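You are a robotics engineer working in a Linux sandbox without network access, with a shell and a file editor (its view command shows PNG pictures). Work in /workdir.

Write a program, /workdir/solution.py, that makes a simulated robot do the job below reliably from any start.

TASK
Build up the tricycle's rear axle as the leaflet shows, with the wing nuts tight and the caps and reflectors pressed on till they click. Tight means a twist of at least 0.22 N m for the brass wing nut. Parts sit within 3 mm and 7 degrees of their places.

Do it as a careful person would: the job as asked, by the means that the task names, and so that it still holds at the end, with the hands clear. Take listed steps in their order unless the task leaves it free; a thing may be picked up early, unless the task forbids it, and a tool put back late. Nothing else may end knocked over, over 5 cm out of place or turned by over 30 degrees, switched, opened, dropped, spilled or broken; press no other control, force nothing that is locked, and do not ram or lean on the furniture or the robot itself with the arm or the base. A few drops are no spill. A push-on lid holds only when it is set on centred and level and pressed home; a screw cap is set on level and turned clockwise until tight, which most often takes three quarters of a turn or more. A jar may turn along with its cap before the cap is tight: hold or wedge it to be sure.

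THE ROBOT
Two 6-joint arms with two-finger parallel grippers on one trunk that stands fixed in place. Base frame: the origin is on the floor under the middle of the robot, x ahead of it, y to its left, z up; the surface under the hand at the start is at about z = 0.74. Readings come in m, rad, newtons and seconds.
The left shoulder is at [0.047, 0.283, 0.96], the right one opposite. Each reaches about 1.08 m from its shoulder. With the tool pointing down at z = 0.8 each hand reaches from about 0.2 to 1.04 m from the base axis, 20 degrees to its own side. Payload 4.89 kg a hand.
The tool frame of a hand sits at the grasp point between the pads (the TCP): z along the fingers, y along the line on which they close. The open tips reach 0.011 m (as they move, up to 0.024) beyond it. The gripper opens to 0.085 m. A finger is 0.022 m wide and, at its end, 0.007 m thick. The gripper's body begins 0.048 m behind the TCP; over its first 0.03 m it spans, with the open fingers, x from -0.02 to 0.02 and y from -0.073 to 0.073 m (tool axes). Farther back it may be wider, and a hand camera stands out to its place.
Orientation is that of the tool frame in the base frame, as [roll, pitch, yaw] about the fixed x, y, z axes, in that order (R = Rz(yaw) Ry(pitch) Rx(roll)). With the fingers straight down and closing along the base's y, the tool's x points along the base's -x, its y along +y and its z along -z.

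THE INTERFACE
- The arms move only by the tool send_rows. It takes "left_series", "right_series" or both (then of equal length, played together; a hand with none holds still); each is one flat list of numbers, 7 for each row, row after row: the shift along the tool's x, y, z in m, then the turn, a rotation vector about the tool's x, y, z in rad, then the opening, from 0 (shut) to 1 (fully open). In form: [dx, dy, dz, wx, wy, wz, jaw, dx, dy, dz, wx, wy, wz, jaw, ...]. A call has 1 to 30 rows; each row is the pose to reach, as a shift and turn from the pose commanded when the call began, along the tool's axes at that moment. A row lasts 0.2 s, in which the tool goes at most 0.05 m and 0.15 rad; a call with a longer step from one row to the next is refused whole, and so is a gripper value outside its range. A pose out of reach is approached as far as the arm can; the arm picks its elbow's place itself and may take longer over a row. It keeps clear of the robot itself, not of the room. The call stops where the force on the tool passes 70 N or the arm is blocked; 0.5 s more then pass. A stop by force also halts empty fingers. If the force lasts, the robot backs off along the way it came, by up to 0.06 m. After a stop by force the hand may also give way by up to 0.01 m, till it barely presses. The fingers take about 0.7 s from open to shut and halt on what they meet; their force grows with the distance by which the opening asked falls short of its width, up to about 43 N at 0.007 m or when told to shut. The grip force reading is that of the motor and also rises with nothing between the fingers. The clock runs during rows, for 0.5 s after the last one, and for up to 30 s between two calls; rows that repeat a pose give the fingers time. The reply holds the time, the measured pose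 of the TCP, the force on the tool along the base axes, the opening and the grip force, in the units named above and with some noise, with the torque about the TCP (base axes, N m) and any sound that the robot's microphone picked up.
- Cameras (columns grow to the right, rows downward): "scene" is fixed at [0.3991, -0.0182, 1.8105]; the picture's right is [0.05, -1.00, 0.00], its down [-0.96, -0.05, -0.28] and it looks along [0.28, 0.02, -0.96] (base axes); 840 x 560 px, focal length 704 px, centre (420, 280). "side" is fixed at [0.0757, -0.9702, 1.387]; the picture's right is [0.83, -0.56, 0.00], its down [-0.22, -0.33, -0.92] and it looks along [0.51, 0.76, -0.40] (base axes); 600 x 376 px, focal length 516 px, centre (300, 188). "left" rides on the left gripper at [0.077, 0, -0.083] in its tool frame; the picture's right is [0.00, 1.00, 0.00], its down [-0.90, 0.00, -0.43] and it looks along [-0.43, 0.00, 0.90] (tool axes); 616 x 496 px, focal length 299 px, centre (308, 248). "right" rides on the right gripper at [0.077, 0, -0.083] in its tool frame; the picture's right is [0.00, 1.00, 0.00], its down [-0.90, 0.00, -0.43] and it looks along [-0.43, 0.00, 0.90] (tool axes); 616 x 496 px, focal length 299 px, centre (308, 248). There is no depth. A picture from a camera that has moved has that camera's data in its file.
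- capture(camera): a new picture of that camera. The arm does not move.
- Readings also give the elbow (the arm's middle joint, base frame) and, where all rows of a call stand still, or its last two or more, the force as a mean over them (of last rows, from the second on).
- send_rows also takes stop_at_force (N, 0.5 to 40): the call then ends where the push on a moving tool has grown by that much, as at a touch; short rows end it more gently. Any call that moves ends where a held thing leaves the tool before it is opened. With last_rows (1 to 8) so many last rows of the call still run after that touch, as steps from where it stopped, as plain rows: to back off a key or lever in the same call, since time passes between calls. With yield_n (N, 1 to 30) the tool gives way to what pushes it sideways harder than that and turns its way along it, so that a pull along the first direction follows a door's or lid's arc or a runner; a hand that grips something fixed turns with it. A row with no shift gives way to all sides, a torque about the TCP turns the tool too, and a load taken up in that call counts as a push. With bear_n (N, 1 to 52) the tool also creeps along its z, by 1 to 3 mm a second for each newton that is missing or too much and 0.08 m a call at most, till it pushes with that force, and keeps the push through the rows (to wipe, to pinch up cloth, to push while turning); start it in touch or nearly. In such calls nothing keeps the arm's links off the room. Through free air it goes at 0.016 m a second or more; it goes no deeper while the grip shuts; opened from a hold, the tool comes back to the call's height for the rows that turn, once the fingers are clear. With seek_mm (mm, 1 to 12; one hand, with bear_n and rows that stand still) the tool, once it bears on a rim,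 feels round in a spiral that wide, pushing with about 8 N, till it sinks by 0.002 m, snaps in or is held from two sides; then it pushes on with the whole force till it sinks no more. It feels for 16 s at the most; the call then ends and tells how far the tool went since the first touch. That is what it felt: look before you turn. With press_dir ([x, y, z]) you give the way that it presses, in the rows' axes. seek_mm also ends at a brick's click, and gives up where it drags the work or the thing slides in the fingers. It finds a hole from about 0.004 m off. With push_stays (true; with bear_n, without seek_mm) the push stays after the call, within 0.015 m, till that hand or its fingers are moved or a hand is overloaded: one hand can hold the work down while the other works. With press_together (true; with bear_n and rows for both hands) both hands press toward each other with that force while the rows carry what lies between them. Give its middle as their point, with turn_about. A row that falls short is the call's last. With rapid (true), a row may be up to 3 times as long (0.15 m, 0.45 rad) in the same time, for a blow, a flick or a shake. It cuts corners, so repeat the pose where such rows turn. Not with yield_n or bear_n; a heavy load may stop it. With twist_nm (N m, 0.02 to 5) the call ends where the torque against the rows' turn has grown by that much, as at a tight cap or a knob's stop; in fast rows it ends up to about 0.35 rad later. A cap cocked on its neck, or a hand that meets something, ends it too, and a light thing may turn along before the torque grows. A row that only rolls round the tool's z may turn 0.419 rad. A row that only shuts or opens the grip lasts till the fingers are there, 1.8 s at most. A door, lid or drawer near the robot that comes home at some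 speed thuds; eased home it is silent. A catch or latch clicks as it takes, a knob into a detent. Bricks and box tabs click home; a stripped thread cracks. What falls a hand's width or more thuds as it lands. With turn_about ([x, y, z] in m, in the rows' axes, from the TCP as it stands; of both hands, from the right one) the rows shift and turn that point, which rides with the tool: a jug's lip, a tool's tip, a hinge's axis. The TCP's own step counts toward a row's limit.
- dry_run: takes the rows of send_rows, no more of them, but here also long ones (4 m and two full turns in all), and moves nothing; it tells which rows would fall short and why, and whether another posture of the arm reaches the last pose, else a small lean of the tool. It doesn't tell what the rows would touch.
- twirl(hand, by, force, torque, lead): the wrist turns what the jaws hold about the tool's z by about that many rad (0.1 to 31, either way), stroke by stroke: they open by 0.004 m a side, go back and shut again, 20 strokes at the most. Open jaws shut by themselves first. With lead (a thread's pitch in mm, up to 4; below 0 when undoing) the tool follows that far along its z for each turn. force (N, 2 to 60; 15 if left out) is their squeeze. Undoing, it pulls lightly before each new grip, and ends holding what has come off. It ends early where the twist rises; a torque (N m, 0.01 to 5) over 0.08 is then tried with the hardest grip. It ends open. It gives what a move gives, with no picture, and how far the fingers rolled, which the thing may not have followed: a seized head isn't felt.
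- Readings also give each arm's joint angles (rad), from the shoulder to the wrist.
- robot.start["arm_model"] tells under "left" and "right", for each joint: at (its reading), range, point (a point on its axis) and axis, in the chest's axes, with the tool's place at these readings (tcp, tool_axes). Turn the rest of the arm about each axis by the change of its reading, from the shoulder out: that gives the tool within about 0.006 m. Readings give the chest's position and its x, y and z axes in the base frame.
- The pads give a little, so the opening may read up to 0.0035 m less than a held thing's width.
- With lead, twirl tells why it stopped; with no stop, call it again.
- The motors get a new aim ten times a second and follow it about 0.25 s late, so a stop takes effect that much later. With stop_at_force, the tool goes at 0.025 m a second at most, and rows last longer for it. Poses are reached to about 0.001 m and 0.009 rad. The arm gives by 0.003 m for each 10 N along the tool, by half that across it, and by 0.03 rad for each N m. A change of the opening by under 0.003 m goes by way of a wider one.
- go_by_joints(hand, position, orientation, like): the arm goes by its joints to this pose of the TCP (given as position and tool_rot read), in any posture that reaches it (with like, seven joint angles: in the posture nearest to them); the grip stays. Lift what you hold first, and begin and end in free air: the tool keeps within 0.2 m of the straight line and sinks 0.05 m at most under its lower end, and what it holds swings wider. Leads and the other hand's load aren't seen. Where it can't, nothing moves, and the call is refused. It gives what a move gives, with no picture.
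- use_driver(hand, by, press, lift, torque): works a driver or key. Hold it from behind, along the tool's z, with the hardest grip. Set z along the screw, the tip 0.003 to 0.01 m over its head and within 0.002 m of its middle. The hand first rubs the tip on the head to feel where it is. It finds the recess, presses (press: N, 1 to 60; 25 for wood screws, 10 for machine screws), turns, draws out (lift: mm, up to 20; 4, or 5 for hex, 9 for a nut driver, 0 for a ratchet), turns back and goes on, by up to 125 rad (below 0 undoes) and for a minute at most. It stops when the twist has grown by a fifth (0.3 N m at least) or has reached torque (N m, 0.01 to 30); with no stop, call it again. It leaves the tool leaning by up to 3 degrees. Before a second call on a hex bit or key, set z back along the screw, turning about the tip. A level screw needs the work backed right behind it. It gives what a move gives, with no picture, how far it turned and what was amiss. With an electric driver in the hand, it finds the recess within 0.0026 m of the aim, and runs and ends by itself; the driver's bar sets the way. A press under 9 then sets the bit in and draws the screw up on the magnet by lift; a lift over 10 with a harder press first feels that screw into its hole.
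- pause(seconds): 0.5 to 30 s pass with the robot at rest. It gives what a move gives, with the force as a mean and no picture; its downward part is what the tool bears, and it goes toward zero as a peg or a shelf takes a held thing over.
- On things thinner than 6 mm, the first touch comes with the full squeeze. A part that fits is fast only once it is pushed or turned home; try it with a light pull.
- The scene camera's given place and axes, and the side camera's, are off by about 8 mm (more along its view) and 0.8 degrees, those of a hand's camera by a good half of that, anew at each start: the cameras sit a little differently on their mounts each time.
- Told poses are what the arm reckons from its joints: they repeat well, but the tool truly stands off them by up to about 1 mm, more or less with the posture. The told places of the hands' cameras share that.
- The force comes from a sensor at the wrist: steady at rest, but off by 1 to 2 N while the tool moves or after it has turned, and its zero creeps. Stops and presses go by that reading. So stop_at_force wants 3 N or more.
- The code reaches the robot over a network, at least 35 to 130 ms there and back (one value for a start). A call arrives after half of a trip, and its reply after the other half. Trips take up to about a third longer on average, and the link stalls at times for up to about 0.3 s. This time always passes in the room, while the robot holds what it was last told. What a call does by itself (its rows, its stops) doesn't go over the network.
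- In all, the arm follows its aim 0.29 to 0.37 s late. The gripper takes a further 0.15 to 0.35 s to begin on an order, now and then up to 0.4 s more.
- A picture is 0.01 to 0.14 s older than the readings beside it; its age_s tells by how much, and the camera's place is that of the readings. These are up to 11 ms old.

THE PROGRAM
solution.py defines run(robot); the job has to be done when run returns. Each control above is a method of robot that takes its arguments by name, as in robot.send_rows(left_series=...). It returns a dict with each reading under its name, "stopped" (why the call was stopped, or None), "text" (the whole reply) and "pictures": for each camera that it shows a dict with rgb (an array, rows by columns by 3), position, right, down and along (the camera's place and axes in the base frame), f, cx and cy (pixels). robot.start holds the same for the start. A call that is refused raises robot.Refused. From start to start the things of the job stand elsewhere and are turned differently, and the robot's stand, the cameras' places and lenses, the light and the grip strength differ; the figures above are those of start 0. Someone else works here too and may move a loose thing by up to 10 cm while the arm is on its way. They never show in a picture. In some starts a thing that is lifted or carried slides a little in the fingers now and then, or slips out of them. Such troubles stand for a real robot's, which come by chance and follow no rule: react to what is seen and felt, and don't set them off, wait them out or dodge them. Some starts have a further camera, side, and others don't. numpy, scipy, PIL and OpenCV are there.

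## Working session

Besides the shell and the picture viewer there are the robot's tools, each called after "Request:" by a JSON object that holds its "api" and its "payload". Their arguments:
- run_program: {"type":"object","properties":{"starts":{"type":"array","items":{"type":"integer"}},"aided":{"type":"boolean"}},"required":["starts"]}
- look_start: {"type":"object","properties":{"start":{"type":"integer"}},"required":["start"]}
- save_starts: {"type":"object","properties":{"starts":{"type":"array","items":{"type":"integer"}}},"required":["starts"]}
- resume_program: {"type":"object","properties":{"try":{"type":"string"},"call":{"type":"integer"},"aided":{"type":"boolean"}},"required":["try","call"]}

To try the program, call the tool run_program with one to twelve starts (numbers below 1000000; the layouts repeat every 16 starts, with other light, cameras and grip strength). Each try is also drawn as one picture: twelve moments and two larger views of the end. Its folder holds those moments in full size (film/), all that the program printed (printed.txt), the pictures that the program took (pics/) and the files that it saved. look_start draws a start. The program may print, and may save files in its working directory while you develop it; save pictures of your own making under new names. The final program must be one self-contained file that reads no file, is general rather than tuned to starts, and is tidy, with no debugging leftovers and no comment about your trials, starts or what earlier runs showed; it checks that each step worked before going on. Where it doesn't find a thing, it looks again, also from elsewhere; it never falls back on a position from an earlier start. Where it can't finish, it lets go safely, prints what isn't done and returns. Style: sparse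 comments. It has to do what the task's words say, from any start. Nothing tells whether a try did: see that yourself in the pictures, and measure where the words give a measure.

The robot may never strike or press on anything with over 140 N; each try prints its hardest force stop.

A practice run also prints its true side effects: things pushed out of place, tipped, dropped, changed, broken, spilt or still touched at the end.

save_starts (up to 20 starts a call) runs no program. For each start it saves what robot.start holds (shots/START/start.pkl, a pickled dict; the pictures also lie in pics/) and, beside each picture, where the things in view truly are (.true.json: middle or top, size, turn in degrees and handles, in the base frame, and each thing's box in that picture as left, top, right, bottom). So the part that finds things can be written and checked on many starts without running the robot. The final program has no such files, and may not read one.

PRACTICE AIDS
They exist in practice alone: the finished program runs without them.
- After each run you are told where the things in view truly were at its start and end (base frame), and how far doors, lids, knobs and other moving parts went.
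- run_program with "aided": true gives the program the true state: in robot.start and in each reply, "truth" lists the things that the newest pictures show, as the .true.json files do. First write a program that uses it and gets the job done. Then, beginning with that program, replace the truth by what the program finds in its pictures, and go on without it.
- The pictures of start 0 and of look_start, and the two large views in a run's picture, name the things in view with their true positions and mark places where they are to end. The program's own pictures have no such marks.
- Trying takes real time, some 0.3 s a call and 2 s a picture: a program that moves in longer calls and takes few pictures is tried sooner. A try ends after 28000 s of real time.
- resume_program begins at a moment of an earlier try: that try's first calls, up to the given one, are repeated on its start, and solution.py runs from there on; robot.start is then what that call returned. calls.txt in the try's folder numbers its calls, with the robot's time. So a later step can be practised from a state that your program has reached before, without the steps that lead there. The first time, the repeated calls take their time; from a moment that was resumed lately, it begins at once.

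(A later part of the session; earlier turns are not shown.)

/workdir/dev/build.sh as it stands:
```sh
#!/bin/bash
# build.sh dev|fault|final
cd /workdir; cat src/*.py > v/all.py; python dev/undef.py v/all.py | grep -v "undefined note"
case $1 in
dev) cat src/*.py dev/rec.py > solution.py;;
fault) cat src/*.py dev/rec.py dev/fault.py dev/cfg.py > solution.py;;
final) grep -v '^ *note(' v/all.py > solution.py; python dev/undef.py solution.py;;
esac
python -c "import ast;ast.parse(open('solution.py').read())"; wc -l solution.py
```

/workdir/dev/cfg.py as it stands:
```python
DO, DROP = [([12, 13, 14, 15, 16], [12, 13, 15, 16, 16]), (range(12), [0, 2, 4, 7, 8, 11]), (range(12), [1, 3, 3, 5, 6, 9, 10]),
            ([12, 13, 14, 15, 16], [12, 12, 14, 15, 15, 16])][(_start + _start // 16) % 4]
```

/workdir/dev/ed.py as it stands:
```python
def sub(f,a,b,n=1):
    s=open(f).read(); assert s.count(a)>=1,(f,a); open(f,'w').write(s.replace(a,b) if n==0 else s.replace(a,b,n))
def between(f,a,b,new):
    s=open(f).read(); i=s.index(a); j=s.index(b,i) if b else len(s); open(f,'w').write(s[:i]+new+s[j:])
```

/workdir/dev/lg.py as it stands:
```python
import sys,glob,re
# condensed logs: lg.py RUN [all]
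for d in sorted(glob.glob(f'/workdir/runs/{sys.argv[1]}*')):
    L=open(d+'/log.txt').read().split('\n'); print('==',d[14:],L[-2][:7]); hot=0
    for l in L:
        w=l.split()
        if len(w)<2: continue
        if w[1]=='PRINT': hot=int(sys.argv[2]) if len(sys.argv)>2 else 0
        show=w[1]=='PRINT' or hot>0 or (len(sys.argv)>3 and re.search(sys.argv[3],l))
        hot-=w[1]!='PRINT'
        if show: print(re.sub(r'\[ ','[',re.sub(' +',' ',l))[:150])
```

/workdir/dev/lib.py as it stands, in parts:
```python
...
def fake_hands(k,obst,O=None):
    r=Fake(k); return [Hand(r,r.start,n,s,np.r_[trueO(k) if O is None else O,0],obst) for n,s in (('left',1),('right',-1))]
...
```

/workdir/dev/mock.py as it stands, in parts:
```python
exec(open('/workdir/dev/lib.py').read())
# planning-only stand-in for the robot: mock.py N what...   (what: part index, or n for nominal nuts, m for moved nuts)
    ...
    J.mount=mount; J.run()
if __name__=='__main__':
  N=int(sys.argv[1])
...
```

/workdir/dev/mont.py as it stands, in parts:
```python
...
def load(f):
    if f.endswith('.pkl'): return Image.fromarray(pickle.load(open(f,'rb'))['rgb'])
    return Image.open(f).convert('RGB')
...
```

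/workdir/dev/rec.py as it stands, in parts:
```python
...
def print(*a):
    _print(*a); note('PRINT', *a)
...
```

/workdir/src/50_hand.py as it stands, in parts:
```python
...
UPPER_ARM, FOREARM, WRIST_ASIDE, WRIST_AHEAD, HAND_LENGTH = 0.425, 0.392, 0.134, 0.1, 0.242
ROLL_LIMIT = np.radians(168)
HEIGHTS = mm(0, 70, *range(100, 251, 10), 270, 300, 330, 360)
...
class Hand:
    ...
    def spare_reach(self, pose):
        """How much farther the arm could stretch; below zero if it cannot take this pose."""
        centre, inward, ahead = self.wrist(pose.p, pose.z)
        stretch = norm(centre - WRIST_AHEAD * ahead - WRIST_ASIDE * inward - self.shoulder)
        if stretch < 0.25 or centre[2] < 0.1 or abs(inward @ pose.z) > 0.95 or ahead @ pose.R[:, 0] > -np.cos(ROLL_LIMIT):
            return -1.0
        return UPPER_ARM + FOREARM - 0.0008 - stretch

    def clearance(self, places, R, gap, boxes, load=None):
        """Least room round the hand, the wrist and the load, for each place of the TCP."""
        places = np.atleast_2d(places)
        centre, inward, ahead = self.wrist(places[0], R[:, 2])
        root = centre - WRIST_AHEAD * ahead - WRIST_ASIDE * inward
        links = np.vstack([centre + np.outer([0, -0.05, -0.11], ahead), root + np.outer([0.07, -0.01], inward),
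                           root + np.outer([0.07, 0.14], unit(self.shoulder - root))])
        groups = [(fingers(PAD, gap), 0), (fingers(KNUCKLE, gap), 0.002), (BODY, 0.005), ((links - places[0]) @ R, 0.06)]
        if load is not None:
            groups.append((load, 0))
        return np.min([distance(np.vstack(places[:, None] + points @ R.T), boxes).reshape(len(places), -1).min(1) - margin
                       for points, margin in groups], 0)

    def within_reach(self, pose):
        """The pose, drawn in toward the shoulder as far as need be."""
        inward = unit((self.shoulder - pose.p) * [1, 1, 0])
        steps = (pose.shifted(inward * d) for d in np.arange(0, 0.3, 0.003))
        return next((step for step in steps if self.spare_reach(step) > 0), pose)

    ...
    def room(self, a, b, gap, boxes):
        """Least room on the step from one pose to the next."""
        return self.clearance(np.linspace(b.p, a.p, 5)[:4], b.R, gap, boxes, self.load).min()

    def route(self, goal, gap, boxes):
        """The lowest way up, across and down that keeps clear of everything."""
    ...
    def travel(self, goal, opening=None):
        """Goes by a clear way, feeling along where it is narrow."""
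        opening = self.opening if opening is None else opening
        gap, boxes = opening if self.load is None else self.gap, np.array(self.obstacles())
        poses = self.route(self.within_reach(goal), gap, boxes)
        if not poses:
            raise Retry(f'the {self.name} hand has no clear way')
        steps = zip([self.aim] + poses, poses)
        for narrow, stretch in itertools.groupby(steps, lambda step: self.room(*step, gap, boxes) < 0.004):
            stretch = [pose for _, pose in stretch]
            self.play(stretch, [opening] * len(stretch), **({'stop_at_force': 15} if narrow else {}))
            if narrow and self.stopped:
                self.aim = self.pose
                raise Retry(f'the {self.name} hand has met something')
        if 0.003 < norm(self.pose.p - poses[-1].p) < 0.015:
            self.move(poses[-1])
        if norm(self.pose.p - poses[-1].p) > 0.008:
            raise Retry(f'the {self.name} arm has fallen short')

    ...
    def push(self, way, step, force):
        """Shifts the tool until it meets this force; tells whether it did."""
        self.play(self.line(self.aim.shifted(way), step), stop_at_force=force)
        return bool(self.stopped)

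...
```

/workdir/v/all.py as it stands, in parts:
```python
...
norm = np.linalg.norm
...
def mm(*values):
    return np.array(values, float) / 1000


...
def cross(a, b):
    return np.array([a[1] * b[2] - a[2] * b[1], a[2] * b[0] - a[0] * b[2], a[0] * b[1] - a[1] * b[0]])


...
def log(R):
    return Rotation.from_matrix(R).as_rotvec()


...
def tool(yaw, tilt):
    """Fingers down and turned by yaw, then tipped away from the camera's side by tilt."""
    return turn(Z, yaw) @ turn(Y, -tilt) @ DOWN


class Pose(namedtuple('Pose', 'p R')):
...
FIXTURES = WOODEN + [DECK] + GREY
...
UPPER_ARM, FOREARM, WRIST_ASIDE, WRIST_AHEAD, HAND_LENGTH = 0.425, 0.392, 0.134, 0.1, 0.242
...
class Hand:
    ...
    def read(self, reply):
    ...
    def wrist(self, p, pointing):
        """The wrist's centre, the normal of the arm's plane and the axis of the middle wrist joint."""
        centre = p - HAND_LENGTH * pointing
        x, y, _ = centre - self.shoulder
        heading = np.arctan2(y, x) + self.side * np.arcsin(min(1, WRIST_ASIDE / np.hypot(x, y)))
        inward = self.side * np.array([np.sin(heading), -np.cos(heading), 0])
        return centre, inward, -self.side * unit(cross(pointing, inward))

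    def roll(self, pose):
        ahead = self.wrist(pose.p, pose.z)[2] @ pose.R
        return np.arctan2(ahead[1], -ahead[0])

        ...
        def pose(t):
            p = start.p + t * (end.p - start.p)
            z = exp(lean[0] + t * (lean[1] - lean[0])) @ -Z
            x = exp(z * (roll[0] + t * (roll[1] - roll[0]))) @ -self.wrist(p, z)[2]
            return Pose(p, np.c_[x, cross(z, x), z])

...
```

```bash
cd /workdir && dev/build.sh final && cat > dev/dry2.py <<'EOF'
exec(open('/workdir/dev/lib.py').read())
D=pickle.load(open('/workdir/runs/035_start0/dry.pkl','rb'))
H={h.name:h for h in fake_hands(0,lambda:FIXTURES)}
def joints(h,pose):
    c,inw,a=h.wrist(pose.p,pose.z); r=c-WRIST_AHEAD*a-WRIST_ASIDE*inw-h.shoulder; d=norm(r)
    fw=h.side*cross(Z,inw)
    q3=np.arccos(np.clip((d*d-UPPER_ARM**2-FOREARM**2)/(2*UPPER_ARM*FOREARM),-1,1))
    q1=np.arctan2(r@fw,r[2])-np.arctan2(FOREARM*np.sin(q3),UPPER_ARM+FOREARM*np.cos(q3))
    q4=q1+q3+np.arctan2(a[2],a@fw)
    return np.array([np.arctan2(fw[1],fw[0])*-h.side,q1,q3,q4,np.arccos(inw@pose.z),h.roll(pose)*h.side])
if __name__=='__main__':
    C=Counter()
    for n,leg,t in D:
        k=re.sub(r'[-0-9.]+','#',t); k=re.sub(r'row (#, )*#','row',k); C[k[:120]]+=1
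    for k,v in C.most_common(): print(v,k)
    rows=[]
    for n,leg,t in D:
        m=re.search(r'\(row (\d+): ([^;]*)',t)
        if m:
            i=int(m[1])-1; P=Pose(*leg[i]); rows.append((m[2],n,i,len(leg),joints(H[n],P),P.p*1e3))
    for r in sorted(rows,key=lambda r:(r[0],r[4][4]))[::2]: print(*r)
EOF
python dev/dry2.py
```

```text
unknown attrs {'Refused', 'stop', 'send_rows', 'capture', 'x', '_replace'}
unused {'__matmul__', '__invert__', '__call__', '__init__'}
unknown attrs {'send_rows', 'x', 'capture', 'Refused', '_replace', 'stop'}
unused {'__matmul__', '__invert__', '__init__', '__call__'}
1662 solution.py
1326 every row is in reach
71 right hand would fall short: row (row: joint # at its end (# is at the shoulder); short by # m and # rad; another postur
62 left hand would fall short: row (row: joint # at its end (# is at the shoulder); short by # m and # rad; another posture
18 right hand would fall short: row (row: the arm would meet the robot's body; short by # m and # rad; no clear posture rea
18 left hand would fall short: row (row: the arm would meet the robot's body; short by # m and # rad; no clear posture reac
2 right hand would fall short: row (row: the arm would meet the robot's body; short by # m and # rad; another posture of t
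2 left hand would fall short: row (row: the arm would meet the robot's body; short by # m and # rad; another posture of th
1 right hand would fall short: row (row: the arm would meet the other arm; short by # m and # rad; no clear posture reache
joint 3 at its end (1 is at the shoulder) right 26 27 [ 0.    1.41  0.73  3.07  0.36 -2.77] [135.99 -98.34 101.93]
joint 3 at its end (1 is at the shoulder) right 25 29 [ 0.44  0.89  0.75  1.45  0.69 -2.44] [-164.85  168.56  288.27]
joint 3 at its end (1 is at the shoulder) left 25 28 [ 0.41  1.    0.67  2.3   1.75 -2.57] [109.2  -93.15 279.55]
joint 3 at its end (1 is at the shoulder) right 27 29 [ 0.83  1.26  0.61  3.34  2.48 -2.26] [-65.07 191.55 320.4 ]
joint 3 at its end (1 is at the shoulder) right 27 28 [ 1.14  1.45  0.45  3.14  2.63 -2.57] [-274.83  357.33  203.56]
joint 6 at its end (1 is at the shoulder) left 25 26 [-0.82 -0.33  2.33  1.58  0.62 -1.08] [-327.38  338.76  288.8 ]
joint 6 at its end (1 is at the shoulder) left 21 30 [ 0.16  0.58  1.23  0.96  0.65 -1.82] [-231.61  -35.14  308.72]
joint 6 at its end (1 is at the shoulder) left 25 28 [-0.27  0.78  1.32  1.27  0.69 -1.4 ] [-83.09 226.29 147.01]
joint 6 at its end (1 is at the shoulder) right 24 29 [ 0.1   1.02  1.07  1.88  0.7  -2.06] [ -8.43 -62.79  77.21]
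joint 6 at its end (1 is at the shoulder) right 25 30 [ 0.06  0.62  1.83  2.26  0.73 -2.11] [-197.96 -110.69   84.33]
joint 6 at its end (1 is at the shoulder) right 21 30 [-0.46  0.47  2.01  1.96  0.74 -1.56] [-207.83 -377.49   96.8 ]
joint 6 at its end (1 is at the shoulder) right 25 30 [-0.4   0.45  2.13  3.46  0.81 -2.13] [ -77.71 -414.76  237.54]
joint 6 at its end (1 is at the shoulder) right 19 30 [-0.48  0.54  1.86  2.    0.83 -1.46] [-155.88 -429.96   92.37]
joint 6 at its end (1 is at the shoulder) right 22 30 [-0.17  0.97  1.07  1.27  0.84 -1.59] [ -54.29 -277.47   84.13]
joint 6 at its end (1 is at the shoulder) left 25 30 [-0.51  0.27  1.62  1.    0.85 -1.22] [-240.73  323.15  316.05]
joint 6 at its end (1 is at the shoulder) left 24 28 [ 0.16  0.93  1.4   2.55  0.86 -2.33] [-33.13 -32.93  52.15]
joint 6 at its end (1 is at the shoulder) right 25 30 [-0.48  0.44  2.39  2.89  0.87 -1.75] [-239.41 -394.7    52.42]
joint 6 at its end (1 is at the shoulder) left 24 30 [-0.32  0.33  2.05  1.73  0.88 -1.54] [-293.2   222.56  130.47]
joint 6 at its end (1 is at the shoulder) right 25 28 [ 0.02  0.89  1.57  2.78  0.9  -2.32] [ -16.24 -163.2    29.31]
joint 6 at its end (1 is at the shoulder) left 21 30 [-0.51  0.6   1.66  1.83  0.92 -1.64] [-120.01  406.05  104.45]
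joint 6 at its end (1 is at the shoulder) right 25 28 [-0.08  0.49  2.2   2.76  0.95 -2.12] [-235.7  -224.74   50.72]
joint 6 at its end (1 is at the shoulder) right 25 28 [-0.21  0.75  1.47  1.64  0.96 -1.67] [-120.64 -314.61   73.92]
joint 6 at its end (1 is at the shoulder) right 24 26 [-0.29  0.91  1.28  1.78  0.99 -1.66] [ -27.47 -395.13   28.99]
joint 6 at its end (1 is at the shoulder) left 26 30 [-0.11  0.5   1.55  0.93  1.   -1.61] [-301.98  161.91  234.16]
joint 6 at its end (1 is at the shoulder) left 25 26 [-0.59  0.54  1.95  1.88  1.01 -1.4 ] [-241.06  395.92   48.42]
joint 6 at its end (1 is at the shoulder) left 20 30 [-0.51  0.06  2.2   1.93  1.01 -1.53] [-303.21  323.45  166.19]
joint 6 at its end (1 is at the shoulder) left 25 29 [-0.41  0.96  1.13  1.14  1.05 -1.33] [-109.12  373.08   67.74]
joint 6 at its end (1 is at the shoulder) left 24 26 [ 0.04  0.51  2.44  3.29  1.05 -2.28] [-302.43  107.74   44.13]
joint 6 at its end (1 is at the shoulder) right 24 30 [-0.42  0.68  1.61  1.51  1.08 -1.44] [-199.67 -430.84   69.95]
joint 6 at its end (1 is at the shoulder) right 26 28 [-0.41  0.7   1.49  0.91  1.12 -1.26] [-264.06 -405.06  159.57]
joint 6 at its end (1 is at the shoulder) left 21 30 [-0.39  0.81  1.25  1.6   1.15 -1.66] [-57.09 409.78  84.44]
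joint 6 at its end (1 is at the shoulder) left 20 30 [-0.57  0.1   1.92  1.46  1.18 -1.39] [-313.74  385.73  227.57]
joint 6 at its end (1 is at the shoulder) right 26 28 [-0.07  0.72  2.09  4.15  1.21 -2.42] [ -74.14 -285.17  215.56]
joint 6 at its end (1 is at the shoulder) left 25 29 [-0.48  0.82  1.47  1.42  1.25 -1.46] [-204.5   422.89   30.25]
joint 6 at its end (1 is at the shoulder) right 24 25 [ 0.58  0.63  1.52  2.08  1.26 -2.67] [-296.8    73.85  113.91]
joint 6 at its end (1 is at the shoulder) right 24 30 [-0.25  0.5   1.89  2.47  1.29 -1.95] [-120.23 -411.91   83.94]
joint 6 at its end (1 is at the shoulder) right 25 27 [ 0.17  0.54  1.27  0.93  1.31 -2.16] [-295.89 -184.72  266.28]
joint 6 at its end (1 is at the shoulder) left 24 29 [-0.09  0.79  1.    1.47  1.32 -1.94] [-16.64 253.98 182.88]
joint 6 at its end (1 is at the shoulder) left 26 30 [ 0.11  0.81  1.18  0.88  1.35 -2.07] [-262.78  140.84  158.1 ]
joint 6 at its end (1 is at the shoulder) left 23 30 [-0.2   0.56  1.79  2.56  1.41 -1.95] [-68.24 335.88  91.96]
joint 6 at its end (1 is at the shoulder) left 22 30 [-0.21  0.91  1.    0.84  1.42 -1.7 ] [-173.75  325.58  148.19]
joint 6 at its end (1 is at the shoulder) left 25 28 [ 0.05  0.63  1.65  1.58  1.46 -2.09] [-277.62  194.26   59.35]
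joint 6 at its end (1 is at the shoulder) right 25 28 [ 0.5   0.99  0.94  1.04  1.49 -2.55] [-290.28  -37.57   87.81]
joint 6 at its end (1 is at the shoulder) left 24 30 [-0.23  0.7   1.49  2.06  1.54 -1.88] [-63.47 394.58  64.51]
joint 6 at its end (1 is at the shoulder) right 25 30 [-0.03  0.85  0.78  0.81  1.57 -2.07] [-135.47 -346.05  236.82]
joint 6 at its end (1 is at the shoulder) right 25 29 [ 0.33  0.69  2.13  3.79  1.65 -2.47] [-161.81 -142.61  122.27]
joint 6 at its end (1 is at the shoulder) right 26 27 [ 0.19  0.81  1.94  4.05  1.67 -2.38] [ -57.51 -220.07  180.88]
joint 6 at its end (1 is at the shoulder) left 25 26 [ 0.61  1.19  1.35  3.67  1.7  -2.75] [ -80.45 -205.36   42.42]
joint 6 at its end (1 is at the shoulder) right 27 30 [-0.16  1.03  0.53  0.21  1.71 -2.03] [-186.92 -446.62  296.48]
joint 6 at its end (1 is at the shoulder) left 24 25 [-0.    0.59  2.07  2.81  1.72 -2.19] [-187.71  283.49    3.38]
joint 6 at its end (1 is at the shoulder) left 25 30 [ 0.05  0.76  1.03  0.9   1.73 -2.17] [-193.13  254.46  215.89]
joint 6 at its end (1 is at the shoulder) left 25 27 [-0.1   0.63  1.24  0.84  1.77 -2.07] [-262.1   339.16  239.2 ]
joint 6 at its end (1 is at the shoulder) left 22 30 [-0.23  0.13  2.2   2.91  1.82 -1.86] [-184.17  432.37  233.87]
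joint 6 at its end (1 is at the shoulder) left 25 30 [-0.06  0.72  1.48  1.42  1.84 -2.12] [-233.23  339.89   74.09]
joint 6 at its end (1 is at the shoulder) left 26 29 [ 0.2   0.65  1.14  0.77  1.87 -2.53] [-267.17  221.61  266.11]
joint 6 at its end (1 is at the shoulder) right 25 26 [ 0.44  0.85  2.1   3.86  1.88 -2.54] [-188.61 -136.09   56.46]
joint 6 at its end (1 is at the shoulder) left 24 25 [-0.09  0.8   1.43  2.29  1.91 -2.07] [ -8.03 394.51  58.3 ]
joint 6 at its end (1 is at the shoulder) right 24 29 [ 0.22  0.75  1.62  2.7   1.93 -2.32] [ -36.87 -254.77   68.52]
joint 6 at its end (1 is at the shoulder) right 26 27 [ 0.29  0.41  1.3   1.01  1.97 -2.63] [-282.37 -282.13  320.86]
joint 6 at its end (1 is at the shoulder) left 26 28 [-0.02  1.03  2.25  4.28  1.97 -2.05] [-189.29  350.03   14.36]
joint 6 at its end (1 is at the shoulder) left 26 30 [ 0.39  1.1   1.41  3.47  2.04 -2.44] [31.8  37.32 53.66]
joint 6 at its end (1 is at the shoulder) right 26 30 [ 0.04  0.91  2.09  4.04  2.15 -2.01] [-122.19 -431.74   78.09]
joint 6 at its end (1 is at the shoulder) right 27 28 [ 0.03  0.62  1.4   0.59  2.19 -2.7 ] [-321.51 -454.11  269.13]
joint 6 at its end (1 is at the shoulder) right 25 26 [ 0.55  0.87  1.46  2.31  2.37 -2.77] [-118.81 -122.51   55.81]
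joint 6 at its end (1 is at the shoulder) left 26 27 [ 0.41  0.83  2.12  3.4   2.44 -2.46] [-218.62  209.17   25.45]
joint 6 at its end (1 is at the shoulder) right 26 28 [ 0.31  0.86  2.05  3.49  2.48 -2.27] [-171.69 -336.16   49.58]
joint 6 at its end (1 is at the shoulder) right 26 29 [ 0.5   0.55  1.91  2.89  2.52 -2.55] [-168.49 -218.85  188.2 ]
the arm would meet the robot's body left 26 27 [ 0.59  1.36  1.03  3.59  2.4  -2.28] [  8.66 -70.43  57.58]
the arm would meet the robot's body right 17 24 [0.46 0.98 1.17 2.03 2.56 2.45] [ -25.02 -180.1    96.16]
the arm would meet the robot's body right 22 24 [0.68 0.95 1.34 1.55 2.58 2.44] [-208.78 -118.37   49.41]
the arm would meet the robot's body left 19 25 [0.63 0.47 1.74 1.65 2.59 2.25] [-273.75  128.26  206.98]
the arm would meet the robot's body left 20 22 [0.94 1.07 1.24 2.51 2.59 2.56] [-216.18 -212.85   59.45]
the arm would meet the robot's body left 18 19 [0.77 0.95 0.94 2.18 2.6  2.48] [ -78.13 -157.67  251.43]
the arm would meet the robot's body right 17 25 [ 0.7   0.94  1.23  3.05  2.61 -1.1 ] [-59.07  11.83 247.19]
the arm would meet the robot's body left 13 16 [ 0.83  0.38  1.9   2.22  2.61 -1.24] [-313.2    25.77  232.69]
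the arm would meet the robot's body right 15 16 [0.15 0.74 2.17 2.7  2.61 2.28] [-283.08 -467.79   13.95]
the arm would meet the robot's body right 16 19 [ 0.24  1.13  0.94  1.76  2.62 -1.17] [  42.83 -345.55   66.59]
the arm would meet the robot's body right 18 20 [ 0.34  0.76  1.94  2.61  2.63 -1.47] [-194.29 -350.28   48.56]
the arm would meet the robot's body right 11 12 [0.42 1.05 1.45 3.24 2.63 1.75] [ -18.1  -221.74   98.22]
the arm would meet the robot's body left 13 14 [ 0.16  1.1   1.04  1.66  2.63 -0.62] [  7.01 337.96  51.03]
the arm would meet the robot's body right 13 15 [0.39 1.08 1.   2.84 2.64 2.17] [  94.84 -204.42  214.94]
the arm would meet the robot's body right 15 18 [0.97 0.95 1.57 3.39 2.65 1.82] [-264.52   95.81  155.53]
the arm would meet the robot's body right 17 18 [0.94 1.05 0.79 1.46 2.66 1.67] [-206.64  139.49  190.68]
the arm would meet the robot's body right 14 16 [ 0.13  1.18  0.76  0.69  2.67 -0.69] [ -49.45 -454.1   111.  ]
the arm would meet the robot's body left 11 14 [0.3  0.72 1.99 2.66 2.69 1.54] [-198.11  301.88   75.29]
the arm would meet the robot's body right 26 29 [ 0.95  0.66  1.75  3.21  2.7  -2.68] [-281.63   30.89  262.91]
the arm would meet the robot's body left 16 17 [1.   1.1  0.98 1.86 2.77 1.32] [-228.41 -241.78  117.5 ]
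```

```bash
cd /workdir && cat > dev/dry3.py <<'EOF'
__name__='x'
exec(open('/workdir/dev/dry2.py').read())
ok=[];bad=[]
for n,leg,t in D:
    m=re.search(r'\(row (\d+): ([^;]*)',t); i=int(m[1])-1 if m else len(leg)
    start=Pose(mm(-260, H[n].side * 490, 280), tool(-H[n].side * 60, 10))
    w=[log(start.R.T@q[1]) for q in leg]
    wrap=[k for k in range(1,len(w)) if norm(w[k]-w[k-1])>1]
    for k in range(min([i]+wrap)): ok.append(joints(H[n],Pose(*leg[k])))
    if m and (not wrap or i<wrap[0]): bad.append((m[2],n,joints(H[n],Pose(*leg[i])),joints(H[n],Pose(*leg[i-1]))[4].round(2),leg[i][0]*1e3))
ok=np.array(ok); print(ok.min(0),ok.max(0))
for b in sorted(bad,key=lambda b:b[2][5]): print(*b)
for r in np.arange(-3,3,.25):
    s=ok[(ok[:,5]>=r)&(ok[:,5]<r+.25)]
    print(r,len(s),s[:,4].max().round(2) if len(s) else None)
EOF
python dev/dry3.py
```

```text
[-0.95 -0.42  0.18  0.09  0.32 -2.91] [1.13 1.69 2.52 4.68 2.81 2.93]
the arm would meet the robot's body right [ 0.34  0.76  1.94  2.61  2.63 -1.47] 2.56 [-194.29 -350.28   48.56]
the arm would meet the robot's body right [ 0.31  0.76  1.8   3.65  2.65 -1.29] 2.62 [ -91.96 -336.38  235.42]
the arm would meet the robot's body left [ 0.83  0.38  1.9   2.22  2.61 -1.24] 2.52 [-313.2    25.77  232.69]
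the arm would meet the robot's body left [ 0.33  0.38  1.98  1.75  2.59 -1.23] 2.53 [-298.76  306.25  175.68]
the arm would meet the robot's body right [ 0.24  1.13  0.94  1.76  2.62 -1.17] 2.55 [  42.83 -345.55   66.59]
the arm would meet the robot's body left [ 0.47  0.71  2.01  4.17  2.64 -1.15] 2.62 [-200.47  192.15  271.52]
the arm would meet the robot's body right [ 0.7   0.94  1.23  3.05  2.61 -1.1 ] 2.56 [-59.07  11.83 247.19]
the arm would meet the robot's body right [ 0.33  0.76  1.75  2.23  2.56 -1.08] 2.49 [-165.04 -336.6    54.78]
the arm would meet the robot's body left [ 0.78  1.06  1.47  3.16  2.62 -0.75] 2.55 [-155.58  -94.61   68.87]
the arm would meet the robot's body right [ 0.13  1.18  0.76  0.69  2.67 -0.69] 2.63 [ -49.45 -454.1   111.  ]
the arm would meet the robot's body right [ 0.33  0.69  1.39  1.75  2.62 -0.67] 2.53 [ -84.13 -313.02  210.08]
the arm would meet the robot's body right [ 0.56  0.35  2.04  2.19  2.63 -0.63] 2.52 [-287.65 -264.95  196.83]
the arm would meet the robot's body left [ 0.16  1.1   1.04  1.66  2.63 -0.62] 2.55 [  7.01 337.96  51.03]
the arm would meet the robot's body left [0.68 0.57 2.16 4.05 2.82 0.1 ] 2.78 [-303.24  149.76  297.88]
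the arm would meet the robot's body left [1.   1.1  0.98 1.86 2.77 1.32] 2.72 [-228.41 -241.78  117.5 ]
the arm would meet the robot's body left [0.3  0.72 1.99 2.66 2.69 1.54] 2.6 [-198.11  301.88   75.29]
the arm would meet the robot's body right [0.94 1.05 0.79 1.46 2.66 1.67] 2.62 [-206.64  139.49  190.68]
the arm would meet the robot's body right [0.42 1.05 1.45 3.24 2.63 1.75] 2.5 [ -18.1  -221.74   98.22]
the arm would meet the robot's body left [0.91 0.77 1.14 2.1  2.61 1.78] 2.54 [-195.32 -194.15  293.79]
the arm would meet the robot's body left [0.06 0.91 0.92 0.41 2.56 1.8 ] 2.55 [-139.73  412.86  262.68]
the arm would meet the robot's body right [0.48 0.88 2.24 3.33 2.67 1.8 ] 2.57 [-298.78 -323.89   10.81]
the arm would meet the robot's body right [0.97 0.95 1.57 3.39 2.65 1.82] 2.55 [-264.52   95.81  155.53]
the arm would meet the robot's body right [1.04 1.42 0.8  3.33 2.63 1.85] 2.56 [-225.2   261.78   83.6 ]
the arm would meet the robot's body left [0.96 1.09 1.58 3.78 2.72 1.88] 2.63 [-275.69 -133.7   111.12]
the arm would meet the robot's body left [0.77 1.09 1.48 3.68 2.66 2.04] 2.56 [-159.03  -74.09  126.98]
the arm would meet the robot's body left [0.53 1.03 1.26 2.42 2.59 2.06] 2.5 [-35.46  51.54  67.67]
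the arm would meet the robot's body left [0.5  0.35 2.08 2.11 2.59 2.13] 2.55 [-303.72  223.95  173.43]
the arm would meet the robot's body right [0.39 1.08 1.   2.84 2.64 2.17] 2.52 [  94.84 -204.42  214.94]
the arm would meet the robot's body left [0.39 0.89 1.7  2.33 2.6  2.19] 2.55 [-158.57  218.21    5.87]
the arm would meet the robot's body right [0.17 1.03 1.6  3.02 2.68 2.2 ] 2.56 [ -44.79 -422.35   38.07]
the arm would meet the robot's body left [0.63 0.47 1.74 1.65 2.59 2.25] 2.56 [-273.75  128.26  206.98]
the arm would meet the robot's body right [0.15 0.74 2.17 2.7  2.61 2.28] 2.56 [-283.08 -467.79   13.95]
the arm would meet the robot's body right [0.68 0.95 1.34 1.55 2.58 2.44] 2.56 [-208.78 -118.37   49.41]
the arm would meet the robot's body right [0.46 0.98 1.17 2.03 2.56 2.45] 2.5 [ -25.02 -180.1    96.16]
the arm would meet the robot's body left [0.77 0.95 0.94 2.18 2.6  2.48] 2.52 [ -78.13 -157.67  251.43]
the arm would meet the robot's body left [0.94 1.07 1.24 2.51 2.59 2.56] 2.52 [-216.18 -212.85   59.45]
the arm would meet the robot's body left [0.29 0.7  1.87 4.16 2.61 2.56] 2.58 [-136.52  280.34  315.99]
the arm would meet the other arm right [1.11 1.08 1.2  2.51 2.72 2.76] 2.66 [-311.04  212.98   95.01]
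-3.0 9 2.62
-2.75 31 2.66
-2.5 119 2.72
-2.25 251 2.66
-2.0 376 2.7
-1.75 529 2.68
-1.5 666 2.62
-1.25 755 2.62
-1.0 944 2.56
-0.75 1038 2.63
-0.5 1164 2.66
-0.25 1249 2.79
0.0 1368 2.78
0.25 1495 2.76
0.5 1705 2.75
0.75 1976 2.79
1.0 2338 2.68
1.25 2885 2.72
1.5 2811 2.65
1.75 1515 2.63
2.0 908 2.56
2.25 553 2.56
2.5 286 2.7
2.75 75 2.81
```

```bash
cd /workdir && python - <<'EOF'
exec(open('dev/ed.py').read())
f='src/50_hand.py'
between(f,'        stretch = norm(centre - WRIST_AHEAD','    def clearance','''        arm = centre - WRIST_AHEAD * ahead - WRIST_ASIDE * inward - self.shoulder
        stretch = norm(arm)
        if stretch < 0.25 or centre[2] < 0.1 or not -0.8 < inward @ pose.z < 0.95:
            return -1.0
        fold = np.arccos(min(1, (stretch ** 2 + FOREARM ** 2 - UPPER_ARM ** 2) / (2 * stretch * FOREARM)))
        bend = np.arccos(arm[2] / stretch) + fold + np.arcsin(0.999 * ahead[2])
        if bend > BEND_LIMIT or ahead @ pose.R[:, 0] > -np.cos(ROLL_LIMIT):
            return -1.0
        return UPPER_ARM + FOREARM - 0.0008 - stretch

''')
sub(f,'ROLL_LIMIT = np.radians(168)','BEND_LIMIT, ROLL_LIMIT = np.radians([269, 168])')
sub(f,'''        poses = self.route(self.within_reach(goal), gap, boxes)
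''','''        if self.room(self.aim, self.aim, gap, boxes) < min(0, self.room(self.aim, self.aim, self.gap, boxes) - 0.002):
            self.push(0.03 * Z, 0.005, 15)
        poses = self.route(self.within_reach(goal), gap, boxes)
''')
EOF
python dev/lg.py 032_start217 400 | grep -n -B8 -A6 "missed" | cut -c1-220 | head -120
```

```text
1-== 032_start217 1310.0 
2- 363.6 PRINT right washer: the part has slipped in the right hand
3- 378.2 inspect right washer [-157. -130. 22.5] [-153.8 -153.6 9.8] 0 0.9243 0.7825
4- 378.2 plan right washer 8.4 right w28 off [0. 0. 23.3] tilt 0>0 turn 0 to [-157. -130. 14.2]
5- 390.1 sight right washer [0.1 -0.7 0. ] 0.77
6- 399.7 gripped [0.1 -0.2 1.6] 0 [0.5 -0.8 5.6]
7: 403.5 PRINT right washer: the fingers have missed it
8- 412.4 inspect right washer [-153.8 -153.6 9.3] [-154.9 -153.7 9.8] 0 0.9139 0.8052
9- 412.4 plan right washer 8.8 right w28 off [-10. 0. 23.3] tilt 15>15 turn 0 to [-157. -130. 14.2]
10- 424.9 sight right washer [0.2 0.2 0. ] 0.83
11- 434.7 gripped [-0.5 -0.2 1.8] 0 [-1. -0.1 5.3]
12: 438.7 PRINT right washer: the fingers have missed it
13- 446.9 inspect right washer [-154.9 -153.7 9.3] [-146.6 -153. 9.8] 0 0.9275 0.7736
14- 446.9 plan right washer 9.3 right w28 off [-10. 0. 23.3] tilt 30>30 turn 0 to [-157. -130. 14.2]
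15- 459.6 sight right washer [-0.1 0.1 0. ] 0.89
16- 469.6 gripped [0.4 -0.7 1.8] 0 [-0.9 -0.6 4.3]
17: 473.6 PRINT right washer: the fingers have missed it
18- 482.4 inspect right washer [-146.6 -153. 9.3] [-144.1 -151.4 9.7] 0 0.9129 0.7789
19- 482.4 plan right washer 9.6 right w28 off [4. 0. 23.3] tilt 0>0 turn 0 to [-157. -130. 14.2]
20- 494.4 sight right washer [-0.2 -0.3 0. ] 0.77
21- 504.3 gripped [-0.1 -0.7 1.6] 0 [-0.6 -0.5 7.3]
22: 508.1 PRINT right washer: the fingers have missed it
23- 516.9 inspect right washer [-144.1 -151.4 9.3] [-157.7 -149.5 9.7] 0 0.9102 0.7707
24- 516.9 plan right washer 8.3 right w28 off [10. 0. 23.3] tilt 15>15 turn 0 to [-157. -130. 14.2]
25- 528.9 sight right washer [0.2 -0.7 0. ] 0.81
26- 538.9 gripped [0.2 -0.7 0.5] 0 [-0.5 -0.7 4.8]
27: 542.9 PRINT right washer: the fingers have missed it
28- 553.7 inspect right washer [-157.7 -149.5 10.3] [-155.4 -149.2 9.8] 0 0.9004 0.7959
29- 553.7 plan right washer 7.6 left w28 off [0. 0. 21.1] tilt 0>0 turn 0 to [-157. -130. 14.2]
30- 571.3 sight right washer [0.3 1. 0. ] 0.68
31- 580.2 gripped [-0.3 -0.4 3.7] 0 [-1.3 -0. 5.7]
32: 584.1 PRINT right washer: the fingers have missed it
33- 598.9 inspect right washer [-155.4 -149.2 10.6] [-155.7 -149.9 9.7] 0 0.9204 0.8032
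34- 598.9 plan right washer 9.1 right w28 off [10. 0. 23.3] tilt 30>30 turn 0 to [-157. -130. 14.2]
35- 615.8 sight right washer [0. 0. 0.] 0
36- 615.8 PRINT right washer: it is not where it was
37- 626.9 inspect right washer [-155.7 -149.9 9.8] [-155.6 -149.7 9.9] 0 0.9004 0.7867
38- 626.9 plan right washer 8.7 right w28 off [10. 0. 23.3] tilt 30>30 turn 0 to [-157. -130. 14.2]
```

```bash
cd /workdir && cat dev/w.sh; dev/w.sh runs/032_start217 385 680 | cut -c1-200 | grep -v "travel<views_of"
```

```text
#!/bin/bash
# w.sh RUN t0 t1 : log and trace merged
awk -v a=$2 -v b=$3 '$1>=a && $1<=b' /workdir/runs/$1/log.txt /workdir/runs/$1/trace.txt | sort -s -n -k1,1 | grep -v "views_of" | sed -E 's/ +/ /g; s/\[ /[/g; s/ \]/]/g; s/stopped in row ([0-9]+)[^:]*: (.{22}).*/STOP \2/; s/the force on the tool/F/; s/T\[[^]]*\] //; s/wing nut/N/' | cut -c1-140awk: fatal: cannot open file `/workdir/runs/runs/032_start217/log.txt' for reading: No such file or directory
```

```bash
cd /workdir && cat dev/sh.py dev/zoom.py dev/pp.py
```

```text
exec(open('/workdir/dev/lib.py').read())
# sh.py RUN scale t1 t2 ... : pictures nearest these times
S=load_run('runs/'+sys.argv[1]); k=float(sys.argv[2]); T=[]
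for t in map(float,sys.argv[3:]):
    s=min(S,key=lambda s:abs(s['t']-t)); im=cv2.resize(np.ascontiguousarray(picture(s['file'])['rgb']),None,fx=k,fy=k,interpolation=cv2.INTER_AREA); cv2.putText(im,f"{s['t']}",(2,12),0,.4,(255,255,0)); T.append(im)
show(T,min(len(T),int(1600/(616*k))))
exec(open('/workdir/dev/lib.py').read())
# zoom.py RUN x y z radius t0 t1 [x y z radius t0 t1 ...]: crops round a spot
S=load_run('runs/'+sys.argv[1]); T=[]
for x,y,z,r,a,b in np.array(sys.argv[2:],float).reshape(-1,6):
    for s in S:
        if a<=s['t']<=b:
            v=view_of(s); c=mm(x,y,z); t=crop(v.raw,v.project(c),r/1e3*v.f/norm(c-v.o),190,cv2.INTER_CUBIC); cv2.putText(t,f"{s['t']}",(2,12),0,.4,(255,255,0)); T.append(t)
show(T,min(len(T),8))
exec(open('/workdir/dev/lib.py').read())
# pp.py RUN scale n...: pictures by number
T=[]
for n in sys.argv[3:]:
    f=dict(zip([l.split()[0] for l in open(f'runs/{sys.argv[1]}/calls.txt') if 'capture' in l],[f for f in sorted(glob.glob(f'runs/{sys.argv[1]}/pics/*.png'),key=lambda f:int(f.split('/')[-1].split('_')[0])) if '/000' not in f]))[n]; j=picture(f); k=float(sys.argv[2])
    im=cv2.resize(np.ascontiguousarray(j['rgb'][100:420,120:500]),None,fx=k,fy=k); cv2.putText(im,n,(2,12),0,.5,(255,255,0)); T.append(im)
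    z=.9*np.array(j['along'])-.43*np.array(j['down']); x=-.43*np.array(j['along'])-.9*np.array(j['down'])
    print(n,(np.array(j['position'])-.077*x+.083*z-trueO(int(sys.argv[1].split('start')[1])))*1e3,z,x)
show(T,min(len(T),4))
```

```bash
cd /workdir && dev/w.sh 032_start217 385 680 | grep -v "inspect\|let_go" ; python dev/zoom.py 032_start217 -154 -152 9 45 378 392 -154 -152 9 45 412 426 -154 -152 9 45 446 461 -154 -152 9 45 494 495 -154 -152 9 45 528 529 -154 -152 9 45 571 572
```

```text
 390.1 sight right washer [0.1 -0.7 0.] 0.77
 390.1 right travel<pick [-153.7 -153.7 67.4] F[20.4 3.4 7.9] gap 37.2 
 391.4 right move<pick [-153.8 -154.5 60.2] F[21. 3.1 8.5] gap 37.2 
 394.2 right push<pick [-154.1 -154.5 32.1] F[-0.1 -0.3 -1.3] gap 37.2 
 396.9 right push<pick [-154.1 -154.5 30.8] F[-0.2 -0.1 1.5] gap 37.2 STOP F 
 398.1 right move<shift [-154. -154.5 31.9] F[-0.8 0.4 -0.2] gap 37.2 
 399.7 gripped [0.1 -0.2 1.6] 0 [0.5 -0.8 5.6]
 399.7 right set_opening<pick [-153.6 -154.5 34.2] F[0.5 -0.8 5.6] gap 0.0 
 403.5 PRINT right washer: the fingers have missed it
 412.4 plan right washer 8.8 right w28 off [-10. 0. 23.3] tilt 15>15 turn 0 to [-157. -130. 14.2]
 424.9 sight right washer [0.2 0.2 0.] 0.83
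 424.9 right travel<pick [-155.2 -158.8 68.1] F[-1.5 1.4 0.8] gap 36.9 
 426.2 right move<pick [-154.3 -158. 61.6] F[-1.2 1.3 1.5] gap 36.9 
 429.0 right push<pick [-155.2 -149.4 34.5] F[-0.8 -0.7 -0.3] gap 36.9 
 431.8 right push<pick [-155.1 -149.4 32.8] F[0.9 0.3 0.6] gap 36.9 STOP F 
 432.9 right move<shift [-155.1 -149.6 33.8] F[0.8 1.7 -0.4] gap 36.9 
 434.7 gripped [-0.5 -0.2 1.8] 0 [-1. -0.1 5.3]
 434.7 right set_opening<pick [-155.2 -149.4 36.2] F[-1. -0.1 5.3] gap 0.0 
 438.7 PRINT right washer: the fingers have missed it
 446.9 plan right washer 9.3 right w28 off [-10. 0. 23.3] tilt 30>30 turn 0 to [-157. -130. 14.2]
 459.6 sight right washer [-0.1 0.1 0.] 0.89
 459.6 right travel<pick [-151.9 -172.9 64.3] F[0.9 1.9 0.8] gap 37.7 
 460.9 right move<pick [-150.9 -169.2 58.7] F[0.5 1.7 0.5] gap 37.7 
 463.7 right push<pick [-147.1 -155. 34.6] F[-0.4 -0.6 0.] gap 37.7 
 466.2 right push<pick [-147.1 -155.1 33.2] F[0.6 0.1 1.2] gap 37.7 STOP F 
 467.4 right move<shift [-146.9 -155.2 34.2] F[0.8 0.1 -0.2] gap 37.7 
 469.6 gripped [0.4 -0.7 1.8] 0 [-0.9 -0.6 4.3]
 469.6 right set_opening<pick [-146.8 -155.9 36.3] F[-0.9 -0.6 4.3] gap 0.0 
 473.6 PRINT right washer: the fingers have missed it
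 482.4 plan right washer 9.6 right w28 off [4. 0. 23.3] tilt 0>0 turn 0 to [-157. -130. 14.2]
 494.4 sight right washer [-0.2 -0.3 0.] 0.77
 494.4 right travel<pick [-145.2 -155.4 67.4] F[2.9 -1.5 -0.9] gap 37.7 
 495.7 right move<pick [-145.3 -155.4 60.2] F[3.3 -1.9 -0.7] gap 37.7 
 498.5 right push<pick [-145.8 -156.4 32.6] F[-0.6 0. 0.1] gap 37.7 
 501.3 right push<pick [-145.8 -156.4 30.6] F[0.6 -0.2 1.6] gap 37.7 STOP F 
 502.5 right move<shift [-145.8 -156.6 31.8] F[0.3 -0.1 0.2] gap 37.7 
 504.3 gripped [-0.1 -0.7 1.6] 0 [-0.6 -0.5 7.3]
 504.3 right set_opening<pick [-145.6 -156.6 34.2] F[-0.6 -0.5 7.3] gap 0.0 
 508.1 PRINT right washer: the fingers have missed it
 516.9 plan right washer 8.3 right w28 off [10. 0. 23.3] tilt 15>15 turn 0 to [-157. -130. 14.2]
 528.9 sight right washer [0.2 -0.7 0.] 0.81
 528.9 right travel<pick [-157.6 -155.2 69.1] F[-20.8 -3.5 -7.5] gap 36.9 
 530.1 right move<pick [-157.8 -154.2 63.1] F[-21. -3. -7.9] gap 36.9 
 532.9 right push<pick [-157. -146. 35.4] F[-0.7 -0.7 -0.1] gap 36.9 
 536.1 right push<pick [-157.2 -146.3 32.8] F[0.6 0.8 1.] gap 36.9 STOP F 
 537.3 right move<shift [-157. -146.2 33.8] F[-0. -0.1 0.1] gap 36.9 
 538.9 gripped [0.2 -0.7 0.5] 0 [-0.5 -0.7 4.8]
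 538.9 right set_opening<pick [-157.2 -146.4 35.9] F[-0.5 -0.7 4.8] gap 0.0 
 542.9 PRINT right washer: the fingers have missed it
 553.7 plan right washer 7.6 left w28 off [0. 0. 21.1] tilt 0>0 turn 0 to [-157. -130. 14.2]
 566.9 right travel<park [-259.8 -489.3 280.8] F[3.1 1.3 1.8] gap 85.3 
 571.3 sight right washer [0.3 1. 0.] 0.68
 571.3 left travel<pick [-155.9 -149.8 66.] F[-1. 0.1 -0.2] gap 37.2 
 572.6 left move<pick [-155.1 -148.5 59.7] F[-0.8 -0.2 -0.1] gap 37.2 
 575.4 left push<pick [-155.7 -148.3 32.] F[-0.2 0.6 1.2] gap 37.2 
 577.4 left push<pick [-155.7 -148.3 32.] F[-0. 0.1 0.6] gap 37.2 STOP F 
 578.6 left move<shift [-155.5 -148.4 33.] F[-0. 0.1 -0.3] gap 37.2 
 580.2 gripped [-0.3 -0.4 3.7] 0 [-1.3 -0. 5.7]
 580.2 left set_opening<pick [-155.4 -148.5 35.4] F[-1.3 -0. 5.7] gap 0.0 
 584.1 PRINT right washer: the fingers have missed it
 588.8 left travel<park [-258.9 490.3 279.] F[2.1 0.6 0.] gap 36.9 
 598.9 plan right washer 9.1 right w28 off [10. 0. 23.3] tilt 30>30 turn 0 to [-157. -130. 14.2]
 615.8 sight right washer [0. 0. 0.] 0
 615.8 PRINT right washer: it is not where it was
 615.8 right travel<pick [-155.1 -170.4 65.3] F[0.5 0.7 0.4] gap 37.7 
 626.9 plan right washer 8.7 right w28 off [10. 0. 23.3] tilt 30>30 turn 0 to [-157. -130. 14.2]
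 641.6 sight right washer [0. 0. 0.] 0
 641.6 right travel<pick [-155.2 -170.6 66.1] F[0.7 1.2 -0.1] gap 37.7 
 645.0 right push<pick [-155.2 -151.7 35.5] F[-0.7 0.2 -0.3] gap 37.7 
 648.0 right push<pick [-155.4 -151.3 33.2] F[0.1 0.3 0.6] gap 37.7 STOP F 
 649.2 right move<shift [-154.9 -152.6 34.2] F[0.5 -0.2 0.1] gap 37.7 
 651.0 gripped [0.7 -0.6 -1.1] 0.0273 [0.2 -0.3 0.2]
 651.0 right set_opening<pick [-154.8 -152.6 34.3] F[0.2 -0.3 0.2] gap 27.3 
 653.1 right push<pick [-154.9 -152.5 63.7] F[-0.2 0.2 -0.2] gap 27.3 
 654.5 right travel<lower [-157. -132. 68.5] F[0.3 0.5 -0.6] gap 27.3 
 656.7 right push<lower [-157.1 -132.4 44.] F[-0.4 0.1 0.] gap 27.3 
 658.9 lowered [-0.2 0.5 2.] True
 658.9 right push<lower [-157.2 -132.4 40.3] F[0.7 0.3 1.4] gap 27.3 STOP F 
 662.3 sight right washer [-0.6 1.6 0.] 0.78
 662.3 plan right washer 6.0 right w28 off [-8. 0. 20.1] tilt 60>30 turn 94 to [-3. -151.3 100.]
 672.2 sight right washer [-0.2 -2.2 0.] 0.75
 672.2 right travel<pick [-179.5 -89.8 48.9] F[2.6 -3.7 1.7] gap 36.9 
 673.5 right move<pick [-176.5 -97.5 45.] F[2.4 -3. 1.3] gap 36.9 
 676.3 right push<pick [-164.6 -118.6 31.4] F[-0.5 0.2 0.] gap 36.9 
 679.3 right push<pick [-164.6 -118.4 29.1] F[-0.1 -0.7 0.9] gap 36.9 STOP F 
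```

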